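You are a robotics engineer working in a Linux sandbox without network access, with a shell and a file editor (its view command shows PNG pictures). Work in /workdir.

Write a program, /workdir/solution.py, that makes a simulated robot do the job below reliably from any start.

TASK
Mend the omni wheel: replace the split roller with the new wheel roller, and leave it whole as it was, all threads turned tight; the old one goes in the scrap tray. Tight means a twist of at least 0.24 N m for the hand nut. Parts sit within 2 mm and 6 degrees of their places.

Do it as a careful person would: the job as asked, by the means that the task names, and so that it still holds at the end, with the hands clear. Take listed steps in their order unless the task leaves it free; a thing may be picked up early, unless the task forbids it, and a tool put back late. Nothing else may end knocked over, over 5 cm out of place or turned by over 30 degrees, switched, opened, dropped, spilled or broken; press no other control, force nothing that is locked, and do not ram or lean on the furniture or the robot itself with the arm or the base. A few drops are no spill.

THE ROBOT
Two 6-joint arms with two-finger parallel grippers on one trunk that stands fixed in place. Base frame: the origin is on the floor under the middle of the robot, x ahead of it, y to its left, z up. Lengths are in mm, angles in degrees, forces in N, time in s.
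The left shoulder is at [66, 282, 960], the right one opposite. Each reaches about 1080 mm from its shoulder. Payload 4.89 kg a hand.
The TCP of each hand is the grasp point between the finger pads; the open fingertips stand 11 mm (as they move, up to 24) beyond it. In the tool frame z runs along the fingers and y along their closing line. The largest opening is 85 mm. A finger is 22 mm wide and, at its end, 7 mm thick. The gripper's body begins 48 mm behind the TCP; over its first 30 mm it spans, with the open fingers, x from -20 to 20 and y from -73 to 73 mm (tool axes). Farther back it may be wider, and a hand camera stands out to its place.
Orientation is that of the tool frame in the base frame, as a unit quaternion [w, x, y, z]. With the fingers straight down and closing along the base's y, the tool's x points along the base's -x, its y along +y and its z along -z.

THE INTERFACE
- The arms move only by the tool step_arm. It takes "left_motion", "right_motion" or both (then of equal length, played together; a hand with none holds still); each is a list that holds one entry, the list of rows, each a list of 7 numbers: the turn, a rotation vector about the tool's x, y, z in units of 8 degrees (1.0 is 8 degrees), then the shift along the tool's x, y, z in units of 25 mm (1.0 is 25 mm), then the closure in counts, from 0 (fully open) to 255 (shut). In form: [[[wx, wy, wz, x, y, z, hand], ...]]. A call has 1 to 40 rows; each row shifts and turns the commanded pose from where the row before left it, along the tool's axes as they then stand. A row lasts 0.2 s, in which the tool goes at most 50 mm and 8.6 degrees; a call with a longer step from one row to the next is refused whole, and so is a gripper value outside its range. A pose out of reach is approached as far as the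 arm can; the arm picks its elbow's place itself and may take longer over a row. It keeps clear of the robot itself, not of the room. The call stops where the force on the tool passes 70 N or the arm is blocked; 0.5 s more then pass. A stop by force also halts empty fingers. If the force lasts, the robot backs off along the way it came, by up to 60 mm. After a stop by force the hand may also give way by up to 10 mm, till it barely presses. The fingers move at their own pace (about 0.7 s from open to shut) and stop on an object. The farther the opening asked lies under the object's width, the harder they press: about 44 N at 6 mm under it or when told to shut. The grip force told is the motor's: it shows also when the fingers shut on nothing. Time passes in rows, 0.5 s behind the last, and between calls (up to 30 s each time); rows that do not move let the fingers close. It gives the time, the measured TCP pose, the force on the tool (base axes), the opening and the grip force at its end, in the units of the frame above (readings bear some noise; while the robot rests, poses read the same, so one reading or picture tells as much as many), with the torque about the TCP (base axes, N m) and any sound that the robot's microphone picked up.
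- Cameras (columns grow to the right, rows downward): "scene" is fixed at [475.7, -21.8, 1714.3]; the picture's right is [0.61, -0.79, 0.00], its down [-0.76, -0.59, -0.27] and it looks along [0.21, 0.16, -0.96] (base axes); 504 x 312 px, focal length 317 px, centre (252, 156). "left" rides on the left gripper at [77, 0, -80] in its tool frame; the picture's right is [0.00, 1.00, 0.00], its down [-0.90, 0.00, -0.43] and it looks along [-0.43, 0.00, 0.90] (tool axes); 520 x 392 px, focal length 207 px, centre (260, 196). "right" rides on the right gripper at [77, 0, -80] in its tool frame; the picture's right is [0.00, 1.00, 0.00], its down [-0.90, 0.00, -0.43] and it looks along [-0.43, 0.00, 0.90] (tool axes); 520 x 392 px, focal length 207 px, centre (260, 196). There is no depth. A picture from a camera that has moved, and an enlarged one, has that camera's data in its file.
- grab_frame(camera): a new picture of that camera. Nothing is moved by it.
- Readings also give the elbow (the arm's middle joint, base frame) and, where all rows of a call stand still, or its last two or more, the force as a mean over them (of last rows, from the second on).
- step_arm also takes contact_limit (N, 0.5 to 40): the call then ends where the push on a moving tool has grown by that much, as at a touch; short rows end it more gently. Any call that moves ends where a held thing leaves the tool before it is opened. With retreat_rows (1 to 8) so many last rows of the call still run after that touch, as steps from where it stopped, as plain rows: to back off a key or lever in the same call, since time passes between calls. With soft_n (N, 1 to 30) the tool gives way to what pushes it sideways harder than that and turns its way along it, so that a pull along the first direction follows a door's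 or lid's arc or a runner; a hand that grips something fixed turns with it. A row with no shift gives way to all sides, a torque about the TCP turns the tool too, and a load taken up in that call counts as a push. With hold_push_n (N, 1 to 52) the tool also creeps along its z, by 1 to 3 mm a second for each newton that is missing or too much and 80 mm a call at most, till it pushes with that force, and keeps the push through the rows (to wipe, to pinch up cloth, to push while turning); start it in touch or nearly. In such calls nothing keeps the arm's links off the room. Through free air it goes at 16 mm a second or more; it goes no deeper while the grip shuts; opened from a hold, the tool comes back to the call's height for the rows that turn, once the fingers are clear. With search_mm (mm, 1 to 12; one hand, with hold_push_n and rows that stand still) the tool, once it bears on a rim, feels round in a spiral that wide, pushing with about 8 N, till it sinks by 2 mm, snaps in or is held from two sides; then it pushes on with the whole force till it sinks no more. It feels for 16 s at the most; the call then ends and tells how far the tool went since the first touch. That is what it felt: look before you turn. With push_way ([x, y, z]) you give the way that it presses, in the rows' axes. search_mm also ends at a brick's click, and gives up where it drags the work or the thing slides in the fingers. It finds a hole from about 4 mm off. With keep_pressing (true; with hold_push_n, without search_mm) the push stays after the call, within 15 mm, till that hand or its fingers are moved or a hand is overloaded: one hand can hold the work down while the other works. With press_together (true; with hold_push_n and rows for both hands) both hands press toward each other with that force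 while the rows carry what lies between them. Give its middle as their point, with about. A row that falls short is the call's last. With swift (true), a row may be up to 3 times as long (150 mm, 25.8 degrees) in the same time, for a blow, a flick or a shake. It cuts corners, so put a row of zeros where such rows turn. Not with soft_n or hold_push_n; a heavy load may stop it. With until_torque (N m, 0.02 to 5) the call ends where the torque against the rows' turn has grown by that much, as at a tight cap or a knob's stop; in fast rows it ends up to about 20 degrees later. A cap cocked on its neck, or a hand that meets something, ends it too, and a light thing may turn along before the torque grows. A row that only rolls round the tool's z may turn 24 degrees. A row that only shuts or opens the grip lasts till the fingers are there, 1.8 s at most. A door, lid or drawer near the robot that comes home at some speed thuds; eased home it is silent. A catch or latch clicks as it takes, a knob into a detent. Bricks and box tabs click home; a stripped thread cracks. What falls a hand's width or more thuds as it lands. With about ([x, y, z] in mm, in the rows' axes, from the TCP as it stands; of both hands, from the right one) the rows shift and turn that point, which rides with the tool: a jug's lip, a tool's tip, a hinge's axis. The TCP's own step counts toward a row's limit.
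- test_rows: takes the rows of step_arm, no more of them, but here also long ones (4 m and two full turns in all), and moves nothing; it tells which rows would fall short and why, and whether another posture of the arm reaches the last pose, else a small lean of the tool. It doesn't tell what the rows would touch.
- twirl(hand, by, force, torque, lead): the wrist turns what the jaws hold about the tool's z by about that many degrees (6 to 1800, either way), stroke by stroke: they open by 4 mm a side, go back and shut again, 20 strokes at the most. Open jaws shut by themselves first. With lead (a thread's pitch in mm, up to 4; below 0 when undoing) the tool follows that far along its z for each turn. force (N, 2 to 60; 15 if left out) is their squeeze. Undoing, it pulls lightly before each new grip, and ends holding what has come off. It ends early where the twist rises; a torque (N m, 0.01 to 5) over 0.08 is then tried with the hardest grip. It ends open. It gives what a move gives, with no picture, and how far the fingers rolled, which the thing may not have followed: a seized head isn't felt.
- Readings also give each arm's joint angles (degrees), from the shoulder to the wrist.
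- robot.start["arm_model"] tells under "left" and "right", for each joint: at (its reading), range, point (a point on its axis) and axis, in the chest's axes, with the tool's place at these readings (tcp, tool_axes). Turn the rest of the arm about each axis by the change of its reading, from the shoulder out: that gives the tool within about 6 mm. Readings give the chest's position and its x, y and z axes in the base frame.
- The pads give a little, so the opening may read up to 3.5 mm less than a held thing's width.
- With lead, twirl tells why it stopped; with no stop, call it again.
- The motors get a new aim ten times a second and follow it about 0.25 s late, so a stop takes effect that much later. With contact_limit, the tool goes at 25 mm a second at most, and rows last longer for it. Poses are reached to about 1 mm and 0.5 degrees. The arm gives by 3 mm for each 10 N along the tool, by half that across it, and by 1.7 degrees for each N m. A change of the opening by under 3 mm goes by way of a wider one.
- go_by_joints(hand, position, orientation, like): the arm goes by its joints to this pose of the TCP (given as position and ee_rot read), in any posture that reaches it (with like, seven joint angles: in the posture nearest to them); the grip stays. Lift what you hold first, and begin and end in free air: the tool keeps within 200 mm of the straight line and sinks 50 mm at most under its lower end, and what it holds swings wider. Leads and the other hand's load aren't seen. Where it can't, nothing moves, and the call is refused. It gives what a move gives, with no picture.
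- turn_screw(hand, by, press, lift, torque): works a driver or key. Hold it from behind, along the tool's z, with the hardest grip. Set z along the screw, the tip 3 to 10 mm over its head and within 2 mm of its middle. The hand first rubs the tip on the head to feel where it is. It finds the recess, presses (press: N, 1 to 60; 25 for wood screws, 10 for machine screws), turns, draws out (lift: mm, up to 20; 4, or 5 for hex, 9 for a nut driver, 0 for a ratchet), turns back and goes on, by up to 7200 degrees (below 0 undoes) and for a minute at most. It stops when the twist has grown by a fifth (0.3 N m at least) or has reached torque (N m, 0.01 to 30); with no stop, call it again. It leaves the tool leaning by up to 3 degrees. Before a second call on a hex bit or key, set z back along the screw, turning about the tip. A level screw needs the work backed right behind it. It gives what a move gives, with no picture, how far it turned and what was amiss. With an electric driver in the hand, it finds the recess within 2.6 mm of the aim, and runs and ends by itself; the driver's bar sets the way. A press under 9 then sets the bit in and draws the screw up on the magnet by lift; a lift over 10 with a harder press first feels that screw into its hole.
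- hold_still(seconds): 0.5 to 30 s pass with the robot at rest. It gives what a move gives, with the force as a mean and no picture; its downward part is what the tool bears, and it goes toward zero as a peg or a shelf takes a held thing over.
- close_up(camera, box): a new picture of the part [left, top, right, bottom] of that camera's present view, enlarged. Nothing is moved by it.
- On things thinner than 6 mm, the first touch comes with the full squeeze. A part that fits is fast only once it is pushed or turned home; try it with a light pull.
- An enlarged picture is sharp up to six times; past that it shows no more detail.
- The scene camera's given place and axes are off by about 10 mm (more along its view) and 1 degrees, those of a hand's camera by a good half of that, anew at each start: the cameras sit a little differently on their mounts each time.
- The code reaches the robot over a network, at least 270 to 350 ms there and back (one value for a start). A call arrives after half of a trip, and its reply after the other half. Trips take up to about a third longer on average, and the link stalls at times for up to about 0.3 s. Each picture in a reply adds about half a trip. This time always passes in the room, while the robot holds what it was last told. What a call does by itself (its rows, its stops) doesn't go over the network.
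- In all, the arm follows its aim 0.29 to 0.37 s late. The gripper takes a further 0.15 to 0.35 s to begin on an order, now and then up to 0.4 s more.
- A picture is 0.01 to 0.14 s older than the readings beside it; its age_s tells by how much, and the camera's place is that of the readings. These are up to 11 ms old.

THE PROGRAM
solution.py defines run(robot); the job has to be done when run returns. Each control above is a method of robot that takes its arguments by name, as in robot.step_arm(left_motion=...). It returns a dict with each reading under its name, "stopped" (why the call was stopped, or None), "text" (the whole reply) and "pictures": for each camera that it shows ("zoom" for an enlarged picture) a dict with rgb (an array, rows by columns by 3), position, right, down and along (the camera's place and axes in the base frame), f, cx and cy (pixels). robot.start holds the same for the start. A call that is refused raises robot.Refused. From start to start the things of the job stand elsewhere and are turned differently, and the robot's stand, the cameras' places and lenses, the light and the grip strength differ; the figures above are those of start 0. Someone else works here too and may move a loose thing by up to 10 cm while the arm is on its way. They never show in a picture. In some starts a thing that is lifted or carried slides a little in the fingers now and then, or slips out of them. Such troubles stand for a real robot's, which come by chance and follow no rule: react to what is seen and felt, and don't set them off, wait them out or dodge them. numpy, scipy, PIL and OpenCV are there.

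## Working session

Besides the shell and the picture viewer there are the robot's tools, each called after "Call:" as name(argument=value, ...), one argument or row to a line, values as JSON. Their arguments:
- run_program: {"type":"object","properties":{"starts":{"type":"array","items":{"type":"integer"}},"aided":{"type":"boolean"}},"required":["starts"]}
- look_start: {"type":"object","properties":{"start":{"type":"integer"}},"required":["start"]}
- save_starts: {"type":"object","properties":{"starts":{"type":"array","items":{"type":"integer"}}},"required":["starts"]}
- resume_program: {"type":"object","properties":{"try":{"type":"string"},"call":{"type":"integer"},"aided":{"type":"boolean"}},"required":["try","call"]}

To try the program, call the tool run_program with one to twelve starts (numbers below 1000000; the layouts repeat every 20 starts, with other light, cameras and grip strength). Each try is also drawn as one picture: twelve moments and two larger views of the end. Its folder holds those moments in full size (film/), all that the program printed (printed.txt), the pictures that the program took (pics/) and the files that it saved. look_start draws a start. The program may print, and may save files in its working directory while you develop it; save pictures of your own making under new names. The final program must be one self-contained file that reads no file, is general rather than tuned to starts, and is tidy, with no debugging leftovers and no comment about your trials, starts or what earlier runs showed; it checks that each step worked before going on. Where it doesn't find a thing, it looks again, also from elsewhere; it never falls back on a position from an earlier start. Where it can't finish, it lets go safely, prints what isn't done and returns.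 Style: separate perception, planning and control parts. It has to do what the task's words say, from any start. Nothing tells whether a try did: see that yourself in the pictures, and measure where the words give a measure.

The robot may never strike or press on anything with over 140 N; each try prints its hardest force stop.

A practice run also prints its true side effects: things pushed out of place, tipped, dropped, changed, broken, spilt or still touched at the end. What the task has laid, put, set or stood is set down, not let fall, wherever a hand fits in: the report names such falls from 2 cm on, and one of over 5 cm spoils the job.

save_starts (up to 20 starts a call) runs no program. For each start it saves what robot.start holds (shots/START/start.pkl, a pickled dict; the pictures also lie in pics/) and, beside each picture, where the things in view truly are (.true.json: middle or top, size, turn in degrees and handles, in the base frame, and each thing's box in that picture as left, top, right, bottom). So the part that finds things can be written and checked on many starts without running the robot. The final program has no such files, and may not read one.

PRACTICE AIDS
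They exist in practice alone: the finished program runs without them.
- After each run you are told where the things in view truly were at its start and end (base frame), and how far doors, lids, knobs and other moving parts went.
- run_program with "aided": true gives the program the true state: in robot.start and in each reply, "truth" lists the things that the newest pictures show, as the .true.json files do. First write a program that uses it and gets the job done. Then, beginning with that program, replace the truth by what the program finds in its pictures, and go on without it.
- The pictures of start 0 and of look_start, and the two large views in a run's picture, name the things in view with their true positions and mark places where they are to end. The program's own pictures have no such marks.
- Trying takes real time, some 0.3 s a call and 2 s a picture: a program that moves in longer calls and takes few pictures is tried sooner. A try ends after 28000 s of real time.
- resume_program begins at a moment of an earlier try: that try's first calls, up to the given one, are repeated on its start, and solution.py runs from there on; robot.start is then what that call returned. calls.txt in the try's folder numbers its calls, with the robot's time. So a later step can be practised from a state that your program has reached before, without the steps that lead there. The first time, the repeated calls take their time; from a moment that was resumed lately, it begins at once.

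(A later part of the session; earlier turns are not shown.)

```bash
cd /workdir && ls && cat mk.sh && wc -l src/*.py && cat src/00_head.py src/10_parts.py
```

```text
an1.py
lib0.py
main.py
mk.sh
mock.py
mont.py
pics
pk.py
rect.py
runs
shots
solution.py
src
start0
t2.py
t3.py
t4.py
t_cal.py
t_dim.py
t_dim2.py
t_lib.py
tools_list.py
v
x_full.py
x_main.py
x_util.py
#!/bin/bash
cat "$@" > solution.py && python -c "import ast;ast.parse(open('solution.py').read())" && wc -l solution.py
  119 src/00_head.py
  119 src/10_parts.py
  337 src/20_vision.py
   63 src/30_plan.py
  121 src/40_hand.py
  520 src/50_job.py
 1279 total
"""Replace the split roller of an omni wheel.

One hand (the worker) strips the wheel, swaps the roller and builds the wheel up
again; the other (the helper) holds the wheel down while the cap is pulled off.
Lengths are in mm, angles in degrees, forces in N, torques in N m.
"""
from dataclasses import dataclass, replace
from functools import partial

import cv2
import numpy as np
from scipy import ndimage
from scipy.optimize import least_squares
from scipy.spatial.transform import Rotation

UP = np.array([0.0, 0.0, 1.0])
SHUT = 255.0
MOST_ROWS = 40


class Failure(Exception):
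    """A step could not be done."""


class Mishap(Exception):
    """A part slipped or did not get to its place; it has to be found and taken again."""


# =============================================================================
# Geometry
# =============================================================================

def turn(axis, degrees):
    return Rotation.from_euler(axis, degrees, degrees=True).as_matrix()


def heading(degrees):
    return turn("z", degrees)[:, 0]


def bearing(vector):
    return float(np.degrees(np.arctan2(vector[1], vector[0])))


def nearest(angle, to, period=360.0):
    """The angle, shifted by whole periods to lie as near as it can to another."""
    return to + (angle - to + period / 2) % period - period / 2


def flat_distance(a, b):
    return float(np.hypot(a[0] - b[0], a[1] - b[1]))


def passing_distance(start, end, point):
    """How near the straight way from start to end comes to a point, seen from above."""
    way = at_height(end - start, 0)
    return flat_distance(start + way * np.clip((point - start) @ way / (way @ way + 1e-9), 0, 1), point)


def at_height(point, z):
    return np.array([point[0], point[1], z], float)


@dataclass(frozen=True)
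class Pose:
    """A frame in the base frame: its origin p and its axes, the columns of R."""
    p: np.ndarray
    R: np.ndarray

    @staticmethod
    def level(p, yaw=0.0):
        return Pose(np.array(p, float), turn("z", yaw))

    @property
    def yaw(self):
        return bearing(self.R[:, 0])

    @property
    def tilt(self):
        return float(np.degrees(np.arccos(np.clip(self.R[2, 2], -1, 1))))

    def __matmul__(self, other):
        return Pose(self.outer(other.p), self.R @ other.R)

    def inverse(self):
        return Pose(-self.p @ self.R, self.R.T)

    def outer(self, points):
        return np.asarray(points) @ self.R.T + self.p

    def inner(self, points):
        return (np.asarray(points) - self.p) @ self.R

    def shifted(self, offset):
        return Pose(self.p + offset, self.R)

    def no_lower_than(self, z):
        return Pose(at_height(self.p, max(self.p[2], z)), self.R)

    def nudged(self, step):
        """Shifted by step[:3] and turned by the rotation vector step[3:], in its own axes."""
        return self @ Pose(np.array(step[:3], float),
                           Rotation.from_rotvec(step[3:], degrees=True).as_matrix())


def fingertip(width):
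    """How far the fingertips stand beyond the TCP at this opening."""
    return float(np.interp(width, [0, 28, 36, 45, 57, 70, 85], [24, 24, 23.2, 21.9, 19.5, 16, 11]))




def tool_at(point, yaw, pitch=0.0):
    """The tool pointing down; its camera is behind it as it heads along yaw."""
    return Pose(np.array(point, float), turn("z", yaw) @ np.diag([-1.0, 1.0, -1.0]) @ turn("y", pitch))


def closure_for(width):
    return float(np.clip(3 * (85.2 - width), 0, SHUT))
# =============================================================================
# The parts
# =============================================================================

class Shape:
    """A body lofted through closed rings of points."""

    def __init__(self, rings, top_rim_only=False):
        self.rings = np.array(rings, float)
        self.top_rim_only = top_rim_only
        self.along = np.roll(self.rings, -1, axis=1) - self.rings
        self.middles = self.rings + self.along / 2
        self.across = np.diff(self.rings, axis=0)
        axis = self.rings[-1].mean(0) - self.rings[0].mean(0)
        end = np.broadcast_to(axis, self.rings[:1].shape)
        walls = np.cross(self.along[:-1], np.diff(self.middles, axis=0))
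        normals = np.concatenate([-end, walls, end])
        self.normals = normals / np.linalg.norm(normals, axis=-1, keepdims=True)

    def outline(self, eye):
        """Points, directions and outward normals of the edges that bound it, seen from eye."""
        sight = eye - self.middles
        below = np.sum(self.normals[:-1] * sight, -1) > 0
        above = np.sum(self.normals[1:] * sight, -1) > 0
        rim = below != above
        if self.top_rim_only:
            facing = np.sum(self.normals[-2] * sight[-1], -1) / np.linalg.norm(sight[-1], axis=-1)
            rim[:-1] = False
            rim[-1] |= facing > 0.2
            return self.middles[rim], self.along[rim], self.normals[:-1][rim]
        walls, before = self.normals[1:-1], np.roll(self.normals[1:-1], 1, axis=1)
        points = self.rings[:-1] + self.across / 2
        side = ((np.sum(walls * (eye - points), -1) > 0)
                != (np.sum(before * (eye - points), -1) > 0))
        return (np.concatenate([self.middles[rim], points[side]]),
                np.concatenate([self.along[rim], self.across[side]]),
                np.concatenate([(self.normals[:-1] + self.normals[1:])[rim], (walls + before)[side]]))


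def ring(radius, z, count=72):
    """A level ring; radius is a number or a function of the angle."""
    angles = np.arange(count) * 360.0 / count
    r = radius(angles) if callable(radius) else radius
    return np.stack([r * np.cos(np.radians(angles)), r * np.sin(np.radians(angles)),
                     np.full(count, float(z))], -1)


def spoked_ring(z):
    """The outline that hub and cover share; the x axis passes through a roller's bay."""
    corners = np.array([(68.3, -17.75), (52.3, -17.75), (37.0, -11.45), (37.0, 11.45), (52.3, 17.75),
                        (68.3, 17.75), *(70.65 * heading(a)[:2] for a in (18.5, 22.5, 26.5)),
                        (turn("z", 45) @ [68.3, -17.75, 0])[:2]])
    bay = np.concatenate([np.linspace(a, b, int(np.linalg.norm(b - a) / 2) + 1, endpoint=False)
                          for a, b in zip(corners, corners[1:])])
    bay = np.column_stack([bay, np.full(len(bay), float(z))])
    return np.concatenate([bay @ turn("z", 45 * k).T for k in range(8)])


def nut_ring(z, inset=0.0):
    return ring(lambda a: 17.2 + 0.65 * np.cos(np.radians(12 * a)) - inset, z, 144)


def sprocket_ring(z):
    return ring(lambda a: np.interp(abs(nearest(a, 0, 22.5)), [0, 2.8, 5.6, 8.4, 11.25],
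                                    [28.0, 25.3, 23.7, 23.2, 22.85]), z, 128)


def oblong(length, width):
    return np.array([[1, 1, 0], [-1, 1, 0], [-1, -1, 0], [1, -1, 0]]) * [length / 2, width / 2, 0]


@dataclass(frozen=True, eq=False)
class Part:
    """What is known of a thing. Its origin is the middle of its underside, or a roller's middle."""
    name: str
    colour: str
    footprint: np.ndarray        # its outline from above ...
    waist: float                 # ... at this height over the origin
    period: float                # it looks the same when turned by this much
    shape: Shape = None
    width: float = 0.0           # between the fingers
    opening: float = 0.0         # of the fingers as they come down round it
    grip: float = 0.0            # the TCP's height over the origin
    seat: Pose = None            # its place in the hub's frame
    underside: float = 0.0       # how far it reaches below the origin

    @property
    def radius(self):
        return float(np.linalg.norm(self.footprint[:, :2], axis=1).max())


BARREL = Shape([ring(10.9 - 1.9 * t * t, 16.2 * t, 48)[:, [2, 0, 1]] for t in np.linspace(-1, 1, 25)])

CAP = Part("hub cap", "red", ring(11, 0), 7, 360,
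           Shape([ring(10.9, z) for z in np.linspace(1, 11, 10)] + [ring(9.95, 13.7)]),
           width=22, opening=36, grip=26.5, seat=Pose.level([0, 0, 49.5]))
NUT = Part("hand nut", "yellow", nut_ring(0), 9, 30,
           Shape([nut_ring(3.4, 1.1), nut_ring(4.5), nut_ring(8.7), nut_ring(12.9), nut_ring(14, 1.1)]),
           width=35.3, opening=48, grip=26.5, seat=Pose.level([0, 0, 34]))
SPROCKET = Part("sprocket", "black", sprocket_ring(0), 2, 22.5,
                Shape([sprocket_ring(1), sprocket_ring(3)]),
                width=30, opening=42, grip=30, seat=Pose.level([0, 0, 18]))
COVER = Part("cover", "grey", spoked_ring(0), 5, 45,
             Shape([spoked_ring(0), spoked_ring(7)], top_rim_only=True),
             width=40, opening=52, grip=32.5, seat=Pose.level([0, 0, 0]))
NEW_ROLLER = Part("new roller", "green", oblong(33, 20), 0, 180, BARREL,
                  width=21.5, opening=29, grip=21.5, seat=Pose.level([62, 0, -3], 90), underside=11)
OLD_ROLLER = replace(NEW_ROLLER, name="split roller", colour="olive")
HUB = Part("hub", "grey", spoked_ring(0), 0, 45,
           Shape([spoked_ring(-8), spoked_ring(0)], top_rim_only=True))
TRAY = Part("scrap tray", "red", oblong(110, 90), 24, 180)

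HUB_HEIGHT = 27.0        # of the hub's top face, the origin of its frame, over the bench
SHAFT_LENGTH = 58.0      # over that face
CRADLE_HEIGHT = 17.0     # of the new roller's middle over the bench
CRADLE_RADIUS = 33.0
TRAY_FLOOR = 4.0
THREAD_PITCH = 1.75
THREAD_LENGTH = 10.5
```

```bash
cd /workdir && cat src/20_vision.py
```

```text
# =============================================================================
# Perception
# =============================================================================

BENCH_RGB = np.array([200.0, 165.0, 112.0])   # every picture is balanced so that the bench looks so
CONTRAST = {                                  # colour mixes that are high on a part, nil on the bench
    "grey": np.array([0.15, -0.86, 1.0]),
    "green": np.array([-0.60, 1.0, -0.40]),
    "red": np.array([0.60, -1.0, 0.40]),
    "yellow": np.array([0.05, 0.62, -1.0]),
    "black": np.array([-0.4, -0.4, -0.2]),
    "olive": np.array([-1.0, 0.3, 0.2]),
}


def tints(rgb):
    """Logarithms of how much redder, bluer and lighter than the bench a colour is."""
    r, g, b = np.moveaxis(np.log((rgb + 4) / (BENCH_RGB + 4)), -1, 0)
    return r - g, b - g, g


class View:
    """A picture with its camera; for a hand's camera also the tool that may hide things."""

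    def __init__(self, picture, tool=None, width=None):
        self.rgb = picture["rgb"].astype(np.float32)
        axes = np.column_stack([picture["right"], picture["down"], picture["along"]])
        self.told = Pose(np.array(picture["position"], float), Rotation.from_matrix(axes).as_matrix())
        self.camera = self.told
        self.f = picture["f"]
        self.centre = np.array([picture["cx"], picture["cy"]]) - 0.5
        self.tool, self.width = tool, width

    def bench_colour(self):
        """The deepest tan that fills a fair part of the picture, or None."""
        pixels = cv2.blur(self.rgb, (3, 3))[::3, ::3].reshape(-1, 3)
        warm, blue, light = tints(pixels)
        tan = (abs(warm) < 0.18) & (light > -0.8)
        levels = np.arange(-0.2, 0.2, 0.01)
        shares = np.array([np.mean(tan & (abs(blue - level) < 0.025)) for level in levels])
        peaks = (shares > 0.035) & (shares == ndimage.maximum_filter1d(shares, 9))
        if not peaks.any():
            return None
        return np.median(pixels[tan & (abs(blue - levels[peaks][0]) < 0.035)], axis=0)

    def balance(self, bench_rgb):
        if bench_rgb is not None:
            self.rgb *= (BENCH_RGB / bench_rgb).astype(np.float32)
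        return self

    def project(self, points):
        local = self.camera.inner(points)
        return self.f * local[..., :2] / np.maximum(local[..., 2:], 1.0) + self.centre

    def sample(self, image, pixels):
        grid = pixels.astype(np.float32)
        return cv2.remap(image, grid[..., 0], grid[..., 1], cv2.INTER_LINEAR,
                         borderMode=cv2.BORDER_REPLICATE)

    def sees(self, points):
        """Which points lie in the picture and are not behind the gripper."""
        pixels = self.project(points)
        seen = np.all((pixels > 2) & (pixels < np.array(self.rgb.shape[1::-1]) - 3), -1)
        if self.tool is None:
            return seen
        eye, local = self.tool.inner(self.camera.p), self.tool.inner(points)
        tip, run = fingertip(self.width), np.maximum(eye[0] - local[..., 0], 1e-3)
        for x in (-12.0, -6.0, 0.0, 6.0, 12.0):
            crossing = eye + (local - eye) * ((eye[0] - x) / run)[..., None]
            back, out = tip - crossing[..., 2], abs(crossing[..., 1]) - self.width / 2
            finger = (back > -1) & (out > -0.7) & (out < 9 + np.maximum(0.7 * back, 2 * back - 45))
            seen &= ~((finger | (back > 55)) & (local[..., 0] < x))
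        return seen


class Map:
    """Views laid out on a level plane, x along the columns and y along the rows."""

    def __init__(self, views, middle, radius, cell):
        steps = np.arange(-radius, radius + cell / 2, cell)
        x, y = np.meshgrid(steps, steps)
        self.cell = cell
        self.points = np.stack([x, y, 0 * x], -1) + middle
        self.seen = np.array([view.sees(self.points) for view in views])
        layers = []
        for view in views:
            blur = view.f * cell / np.linalg.norm(view.camera.p - middle) / 3
            picture = cv2.GaussianBlur(view.rgb, (0, 0), max(blur, 0.3))
            layers.append(view.sample(picture, view.project(self.points)))
        self.warm, self.blue, self.light = tints(np.array(layers))

    def mask(self, colour):
        """At each place, the share of the views which show that colour there."""
        warm, blue, light = self.warm, self.blue, self.light
        shows = {
            "bench": (abs(warm) < 0.1) & (blue < 0.12) & (blue > -0.25) & (light > -0.7),
            "green": (warm < -0.45) & (blue < 0.25),
            "red": (warm > 0.42) & (blue > -0.05),
            "yellow": (blue < -0.5) & (warm > -0.1) & (warm < 0.4),
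            "grey": (blue > 0.17) & (warm > -0.4) & (warm < 0.05) & (light > -0.9),
            "black": (light < -1.0) & (abs(warm) < 0.45),
            "olive": (light < -0.6) & (warm < -0.04) & (warm > -0.45) & (blue < 0.25),
        }[colour]
        return np.sum(shows & self.seen, 0) / np.maximum(np.sum(self.seen, 0), 1)

    def distance(self, point):
        return np.linalg.norm(self.points[..., :2] - point[:2], axis=-1)

    def share(self, mask, kernel):
        """At each place, the share of the kernel's cells that the mask fills."""
        return cv2.filter2D(mask.astype(np.float32), -1, kernel / kernel.sum(),
                            borderType=cv2.BORDER_CONSTANT)

    def band(self, inner, outer):
        steps = np.arange(-int(outer / self.cell), int(outer / self.cell) + 1) * self.cell
        r = np.hypot(*np.meshgrid(steps, steps))
        return ((r >= inner) & (r <= outer)).astype(np.float32)

    def stencil(self, outline, yaw, radius):
        half = int(radius / self.cell)
        corners = (outline @ turn("z", yaw).T)[:, :2] / self.cell + half
        return cv2.fillPoly(np.zeros((2 * half + 1,) * 2, np.float32),
                            [np.round(corners * 16).astype(np.int32)], 1.0, shift=4)

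    def peak(self, score):
        index = np.unravel_index(np.argmax(score), score.shape)
        return float(score[index]), self.points[index].copy()


@dataclass
class Edges:
    """Points of a shape with the pixels where their edges were found."""
    points: np.ndarray
    pixels: np.ndarray
    normals: np.ndarray
    sought: int

    def misses(self, view, pose):
        return np.sum((view.project(pose.outer(self.points)) - self.pixels) * self.normals, -1)


def find_edges(view, part, pose, reach):
    """Seek the part's outline in the picture, up to reach (mm) from where the pose puts it."""
    points, along, outward = part.shape.outline(pose.inner(view.camera.p))
    seen = view.sees(pose.outer(points))
    points, along, outward = points[seen], along[seen], outward[seen]
    if len(points) < 8:
        return Edges(np.zeros((0, 3)), np.zeros((0, 2)), np.zeros((0, 2)), 8)
    pixels = view.project(pose.outer(points))
    normals = (view.project(pose.outer(points + 0.1 * along)) - pixels)[:, ::-1] * [1, -1]
    normals /= np.linalg.norm(normals, axis=1, keepdims=True) + 1e-9
    out = view.project(pose.outer(points + 0.1 * outward)) - pixels
    normals *= np.sign(np.sum(normals * out, 1))[:, None]

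    span = max(2.5, reach * view.f / np.linalg.norm(pose.p - view.camera.p))
    steps = np.arange(-np.ceil(span) - 3, np.ceil(span) + 3.1, 0.5)
    image = view.rgb @ CONTRAST[part.colour].astype(np.float32)
    lines = view.sample(image, pixels[:, None] + steps[:, None] * normals[:, None])
    fall = -ndimage.gaussian_filter1d(lines, 1.6, axis=1, order=1, mode="nearest")
    crest = (fall > np.roll(fall, 1, 1)) & (fall >= np.roll(fall, -1, 1)) & (abs(steps) <= span)
    best = np.argmax(crest * fall * (1 - 0.4 * (steps / span) ** 2).clip(0), 1).clip(1, len(steps) - 2)
    index = np.arange(len(points))
    before, top, after = (fall[index, best + k] for k in (-1, 0, 1))
    good = crest[index, best] & (top > max(0.6, 0.3 * np.percentile(top, 75)))
    shift = steps[best] + 0.25 * (after - before) / np.maximum(2 * top - before - after, 1e-6)
    return Edges(points[good], (pixels + shift[:, None] * normals)[good], normals[good], len(points))


LEVEL = np.array([9.0, 9.0, 0.02, 0.01, 0.01, 9.0])      # how freely a fit may shift and turn a pose
ANY_HEIGHT = np.array([9.0, 9.0, 9.0, 0.01, 0.01, 9.0])
ANY_POSE = np.full(6, 9.0)


def fit_pose(view, part, guess, freedom=LEVEL, reaches=(3.0, 1.5, 0.7, 0.5)):
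    """Fit the part to the picture; gives the pose and the share of its outline that agrees."""
    step = np.zeros(6)
    for reach in reaches:
        edges = find_edges(view, part, guess.nudged(step), reach)
        if len(edges.points) < 8:
            return guess, 0.0
        scale = max(0.4, 0.3 * reach * view.f / np.linalg.norm(guess.p - view.camera.p))

        def residuals(x):
            return np.concatenate([tempered(edges.misses(view, guess.nudged(x)), scale), x / freedom])

        step = least_squares(residuals, step, x_scale=np.minimum(freedom, 1.0), max_nfev=12).x
    pose = guess.nudged(step)
    return pose, float(np.sum(abs(edges.misses(view, pose)) < 1.0) / edges.sought)


def tempered(misses, scale):
    """Residuals whose squares grow only slowly for outliers."""
    return np.sign(misses) * scale * np.sqrt(np.log1p((misses / scale) ** 2))


def match_part(views, part, middle, radius, cell, shunned=(), surround=None):
    """The score and level pose of the likeliest patch of the part's colour and outline.

    Shunned are (point, radius) pairs; surround is the colour that the patch has to lie amid.
    """
    chart = Map(views, middle + part.waist * UP, radius + part.radius + 32, cell)
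    mask, handicap = chart.mask(part.colour), 9.0 * (chart.distance(middle) > radius)
    for point, keep_off in shunned:
        handicap += 9.0 * (chart.distance(point) < keep_off)
    if surround:
        amid = chart.share(chart.mask(surround), chart.band(part.radius + 16, part.radius + 30))
        handicap += 2 * np.maximum(0.55 - amid, 0)
    found = []
    for yaw in np.arange(0, part.period, part.period / 15) if part.period in (45, 180) else [0.0]:
        inside = chart.stencil(part.footprint, yaw, part.radius + 12)
        gap = ndimage.distance_transform_edt(inside == 0) * cell
        halo = ((gap > 4) & (gap < 11)).astype(np.float32)
        score, point = chart.peak(chart.share(mask, inside) - chart.share(mask, halo) - handicap)
        found.append((score, Pose.level(point - part.waist * UP, yaw)))
    return max(found, key=lambda item: item[0])


def measure_part(view, part, near, radius):
    """The exact pose of a part that lies level within radius of a pose, or None."""
    score, rough = match_part([view], part, near.p, radius, 1.0)
    yaws = np.arange(4) * part.period / 4 if part.period < 45 else [0.0]
    guesses = [near] + [Pose.level(rough.p, rough.yaw + yaw) for yaw in yaws if score > 0.3]
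    pose, share = max((fit_pose(view, part, guess) for guess in guesses), key=lambda fit: fit[1])
    yaw = near.yaw if part is CAP else nearest(pose.yaw, near.yaw, part.period)
    return Pose.level(pose.p, yaw) if share > 0.4 else None


def measure_held(view, part, expected):
    """The pose of the part in the fingers: as high and level as expected unless it clearly slid."""
    kept, kept_share = fit_pose(view, part, expected)
    slid, slid_share = max((fit_pose(view, part, expected.nudged([0, 0, -drop, 0, 0, 0]), ANY_POSE)
                            for drop in (0, 4, 8)), key=lambda fit: fit[1])
    change = kept.inverse() @ slid
    if slid_share > max(kept_share + 0.08, 0.35) and (abs(change.p[2]) > 1.2 or change.tilt > 3):
        return slid
    return kept if kept_share > 0.25 else expected


def spot_wheel(view, bench_z):
    """The score and place of the likeliest ring of green rollers amid bare bench."""
    chart = Map([view], np.array([650.0, 0.0, bench_z + HUB_HEIGHT]), 620, 4.0)
    green = chart.mask("green")
    rollers = np.minimum(chart.share(green, chart.band(50, 74)), 0.45)
    amid = np.minimum(chart.share(chart.mask("bench"), chart.band(82, 104)), 0.6)
    return chart.peak(rollers * amid / 0.27 - 2 * chart.share(green, chart.band(0, 36)))


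def measure_wheel(view, near, heights=(0.0,)):
    """The pose of the closed wheel near a point, and the share of the cover's rim that agrees."""
    found = []
    for height in heights:
        chart = Map([view], near + (height + COVER.waist) * UP, 115, 1.5)
        grey, green = chart.mask("grey"), chart.mask("green")
        for yaw in range(0, 45, 3):
            spokes = chart.stencil(COVER.footprint, yaw, 72)
            score, point = chart.peak(chart.share(grey, spokes * chart.band(40, 72))
                                      + chart.share(green, (1 - spokes) * chart.band(52, 72)))
            found.append((score, Pose.level(point - COVER.waist * UP, yaw)))
    likeliest = sorted(found, key=lambda item: -item[0])[:len(heights)]
    return max((fit_pose(view, COVER, pose, ANY_HEIGHT, (5.0, 3.0, 1.5, 0.7, 0.5))
                for _, pose in likeliest), key=lambda fit: fit[1])


def calibrate(views, poses):
    """Find the error of the camera's mount and the wheel's pose that make all the views agree.

    poses holds the wheel's pose as each view alone shows it. Also gives the share that agrees.
    """
    rough = Pose.level(np.mean([pose.p for pose in poses], 0), poses[0].yaw)
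    cameras = [view.camera for view in views]
    edges = [find_edges(view, COVER, Pose.level(pose.p, nearest(pose.yaw, rough.yaw, 45)), 0.6)
             for view, pose in zip(views, poses)]

    def wheel_for(x):
        for view, camera in zip(views, cameras):
            view.camera = camera.nudged(x[:6])
        return rough.nudged([*x[6:9], 0, 0, x[9]])

    def misses(x):
        wheel = wheel_for(x)
        return np.concatenate([found.misses(view, wheel) for view, found in zip(views, edges)])

    x = np.zeros(10)
    for scale in (5.0, 0.5, 0.5, 0.5):
        x = least_squares(lambda x: np.concatenate([tempered(misses(x), scale), x / 30]), x, max_nfev=25).x
        edges = [find_edges(view, COVER, wheel_for(x), 0.6) for view in views]
    return x[:6], wheel_for(x), np.sum(abs(misses(x)) < 1.0) / sum(found.sought for found in edges)


def green_shares(views, hub):
    """How much green each of the eight bays shows, beginning at the hub's x axis."""
    chart = Map(views, hub.p + 5 * UP, 80, 1.5)
    green = chart.mask("green")
    return np.array([green[chart.distance(hub.outer(62 * heading(45 * bay))) < 7].mean()
                     for bay in range(8)])


class Eye:
    """A hand's camera, with what has been learnt of its mount and its colours."""

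    def __init__(self, hand):
        self.hand = hand
        self.whole = View(hand.robot.start["pictures"][hand.side])
        self.mount = hand.pose.inverse() @ self.whole.told
        self.mount_error = np.zeros(6)
        self.bench_rgb = self.whole.bench_colour()
        self.sightings = []

    def look(self, point=None, radius=0.0):
        """A new view: the whole picture, or one enlarged round a point."""
        hand = self.hand
        if point is None:
            reply = hand.robot.grab_frame(camera=hand.side)
        else:
            reply = hand.robot.close_up(camera=hand.side, box=self.box(point, radius))
        view = View(next(iter(reply["pictures"].values())), hand.pose, hand.width)
        self.sightings.append((hand.pose, view.told.p))
        if point is None and view.bench_colour() is not None:
            self.bench_rgb = view.bench_colour()
        return self.correct(view.balance(self.bench_rgb))

    def box(self, point, radius):
        self.whole.camera = (self.hand.pose @ self.mount).nudged(self.mount_error)
        size = np.array(self.whole.rgb.shape[1::-1])
        depth = self.whole.camera.inner(point)[2]
        half = size / 2 * np.clip(2 * radius * self.whole.f / depth / size[1], 0.2, 1.0)
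        middle = np.clip(self.whole.project(point), half, size - half)
        return [int(round(edge)) for edge in (*(middle - half), *(middle + half))]

    def correct(self, view):
        """Allow for the mount's error, and for the steady shift between camera and arm readings."""
        design = np.vstack([np.hstack([tool.R, np.eye(3)[:, :2]]) for tool, _ in self.sightings])
        gaps = np.concatenate([place - tool.outer(self.mount.p) for tool, place in self.sightings])
        shift = np.linalg.solve(design.T @ design + 0.01 * np.eye(5), design.T @ gaps)[3:]
        view.camera = Pose(view.told.p - [*shift, 0], view.told.R).nudged(self.mount_error)
        return view
```

```bash
cd /workdir && cat src/30_plan.py src/40_hand.py
```

```text
# =============================================================================
# Planning
# =============================================================================

USUAL_BENCH_Z = 740.0    # where the search for the wheel begins
HIGH_Z = 1095.0          # the hands are over everything that stands on the bench
HOLD_DOWN_WIDTH = 64.0
STACK = (CAP, NUT, SPROCKET, COVER)
WHEEL_TOUR = ((150, 0, 50, 230), (150, 0, 0, 180), (60, 0, 0, 180), (0, 20, -30, 190),
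              (-30, 0, 0, 180), (-120, 0, 0, 180), (-120, -10, -50, 230))


def viewpoint(hand, point, swing, pitch, aside, distance):
    """The tool pose from which the camera looks at the point; swing is from the easy yaw."""
    yaw = hand.easy_yaw(point) + hand.sign * swing
    axes = tool_at(point, yaw, pitch).R
    camera = point + aside * heading(yaw + 90) - distance * axes @ [-0.431, 0, 0.902]
    return Pose(camera - axes @ [77, 0, -80], axes)


def parking_pose(hand):
    return tool_at([420, 400 * hand.sign, HIGH_Z], 0)


def grasp_pose(hand, part, pose):
    """Where the tool takes the part: a roller across its barrel, the nut by two lobes a side."""
    yaw = hand.easy_yaw(pose.p)
    if part.shape is BARREL:
        yaw = nearest(pose.yaw, yaw, 180)
    elif part is NUT:
        yaw = nearest(pose.yaw + NUT.period / 2, yaw, NUT.period)
    return tool_at(pose.p + part.grip * UP, yaw)


def hold_down_pose(helper, hub):
    """The helper leans in from its side, its open fingertips on the cover beside the sprocket."""
    yaw = -45.0 * helper.sign
    axes = tool_at(hub.p, yaw, -47).R
    return Pose(hub.p + 7.5 * UP - 8 * heading(yaw) - axes @ [11, 0, fingertip(HOLD_DOWN_WIDTH)], axes)


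def choose_spots(views, hand, wheel, things, parts):
    """For each part a place on bare bench near the wheel, with room for the hand all round.

    things are (point, radius) pairs of the low things known. Whatever else isn't bench may be
    tall or may be the bench's edge, and gets a wider berth.
    """
    chart = Map(views, wheel, 420, 4.0)
    bare = ndimage.binary_closing(chart.mask("bench") > 0.4, iterations=1)
    room = np.full(bare.shape, np.inf)
    for point, radius in things:
        bare |= chart.distance(point) < radius + 18
        room = np.minimum(room, chart.distance(point) - radius)
    berth = ndimage.distance_transform_edt(bare) * chart.cell
    reach = chart.distance(hand.base)
    effort = 0.05 * chart.distance(wheel) + np.maximum(400 - reach, 0) + np.maximum(reach - 880, 0)
    spots = {}
    for part in sorted(parts, key=lambda part: -part.radius):
        spare = np.minimum(berth - max(80, part.radius + 25), room - max(52, part.radius + 15))
        _, spots[part] = chart.peak(np.minimum(spare, 8) - effort)
        room = np.minimum(room, chart.distance(spots[part]) - part.radius)
    return spots

# =============================================================================
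# Control
# =============================================================================

class Hand:
    """One arm with its gripper. It keeps the newest readings."""

    def __init__(self, robot, side):
        self.robot, self.side = robot, side
        self.sign = 1 if side == "left" else -1
        self.base = np.array([60.0, 420.0 * self.sign, 0.0])
        self.load = None
        self.note(robot.start)
        self.closure = closure_for(self.width)

    def note(self, reply):
        side = self.side
        w, x, y, z = reply[f"{side}_ee_rot"]
        self.pose = Pose(np.array(reply[f"{side}_position"], float),
                         Rotation.from_quat([x, y, z, w]).as_matrix())
        self.width = reply[f"{side}_width"]
        self.force = np.array(reply[f"{side}_ft_force"])
        self.twist = reply[f"{side}_ft_torque"][2]
        self.stopped = reply["stopped"]

    def easy_yaw(self, point):
        """The yaw that puts the wrist in the middle of its range over this point."""
        lean = np.degrees(np.arcsin(133 / flat_distance(point, self.base)))
        return bearing(point - self.base) + self.sign * lean

    def yaw_at(self, pose):
        return nearest(bearing(pose.R[:, 1]) - 90, self.easy_yaw(pose.p))

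    @property
    def yaw(self):
        return self.yaw_at(self.pose)

    def play(self, rows, **options):
        rows = [[*map(float, row), self.closure] for row in rows]
        self.note(self.robot.step_arm(**{f"{self.side}_motion": [rows]}, **options))
        if self.load and self.width < self.load.width - 9:
            lost, self.load = self.load, None
            raise Mishap(f"the {lost.name} is not in the fingers")

    def rows_through(self, poses):
        steps = [a.inverse() @ b for a, b in zip([self.pose, *poses], poses)]
        return [[*Rotation.from_matrix(s.R).as_rotvec(degrees=True) / 8, *s.p / 25] for s in steps]

    def line(self, start, end, stride):
        """Poses from start to end; the yaw goes round the way that the wrist allows."""
        swing = self.yaw_at(end) - self.yaw_at(start)
        lean = Rotation.from_matrix((turn("z", swing) @ start.R).T @ end.R).as_rotvec(degrees=True)
        count = int(max(np.linalg.norm(end.p - start.p) / stride,
                        np.hypot(swing, np.linalg.norm(lean)) / 8.2)) + 1
        return [Pose(start.p + t * (end.p - start.p), turn("z", t * swing) @ start.R)
                .nudged([0, 0, 0, *t * lean]) for t in np.arange(1, count + 1) / count]

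    def move(self, *waypoints):
        """Go through the waypoints in straight lines and come to rest."""
        poses = []
        for start, end in zip([self.pose, *waypoints], waypoints):
            poses += self.line(start, end, 30.0 if self.load else 45.0) + [end]
        poses.append(waypoints[-1])
        for first in range(0, len(poses), MOST_ROWS):
            self.play(self.rows_through(poses[first:first + MOST_ROWS]))
            if self.stopped:
                raise Failure(f"the {self.side} arm was held up: {self.stopped}")
        if np.linalg.norm(self.pose.p - waypoints[-1].p) > 20:
            raise Failure(f"the {self.side} arm can't reach {waypoints[-1].p.round()}")

    def feel_to(self, target, newtons=5):
        """Go slowly to the target; tells whether something was touched on the way."""
        self.play(self.rows_through(self.line(self.pose, target, 5.0)[:MOST_ROWS]), contact_limit=newtons)
        return bool(self.stopped)

    def settle(self, target):
        """Take out the last millimetre or two; rows under a held push run true."""
        for _ in range(3):
            self.play(self.rows_through(self.line(self.pose, target, 5.0)), hold_push_n=1)
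            if flat_distance(self.pose.p, target.p) < 0.45 and abs(self.pose.p[2] - target.p[2]) < 0.9:
                return

    def press(self, newtons, rows, line=None, way=-UP, **options):
        """Creep up or down, at 0.4 mm a row for each newton, till the push is that strong.

        It first lines up over the pose given as line, or else gives way to what pushes it aside.
        """
        line = line or self.pose.shifted(0.15 * self.force)
        poses = self.line(self.pose, Pose(at_height(line.p, self.pose.p[2]), line.R), 5.0)
        poses = (poses + poses[-1:] * rows)[:MOST_ROWS]
        self.play(self.rows_through(poses), hold_push_n=newtons,
                  push_way=[float(c) for c in way @ self.pose.R], **options)

    def creep(self, distance, newtons, line=None):
        """Press on for as long as it takes to rise by that distance, or to sink if it's negative."""
        self.press(newtons, int(abs(distance) / (0.4 * newtons)) + 3, line, np.sign(distance) * UP)

    def rest(self, rows=1, **options):
        self.play([[0] * 6] * rows, **options)

    def roll(self, degrees, rate, **options):
        """Turn about the upright tool, anticlockwise from above, by rate degrees a row."""
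        count = int(abs(degrees) / rate) + 1
        self.play([[0, 0, -degrees / count / 8, 0, 0, 0]] * count, **options)

    def set_opening(self, width):
        """The fingers go to this opening during the next move."""
        self.load, self.closure = None, closure_for(width)

    def release(self, width):
        """Ease off any push, then open."""
        self.press(1, 3)
        self.set_opening(width)
        self.rest()

    def grip(self, part):
        self.load, self.closure = part, SHUT
        self.rest()
        if abs(self.width - part.width) > 3.5:
            raise Mishap(f"the fingers didn't close on the {part.name}")
```

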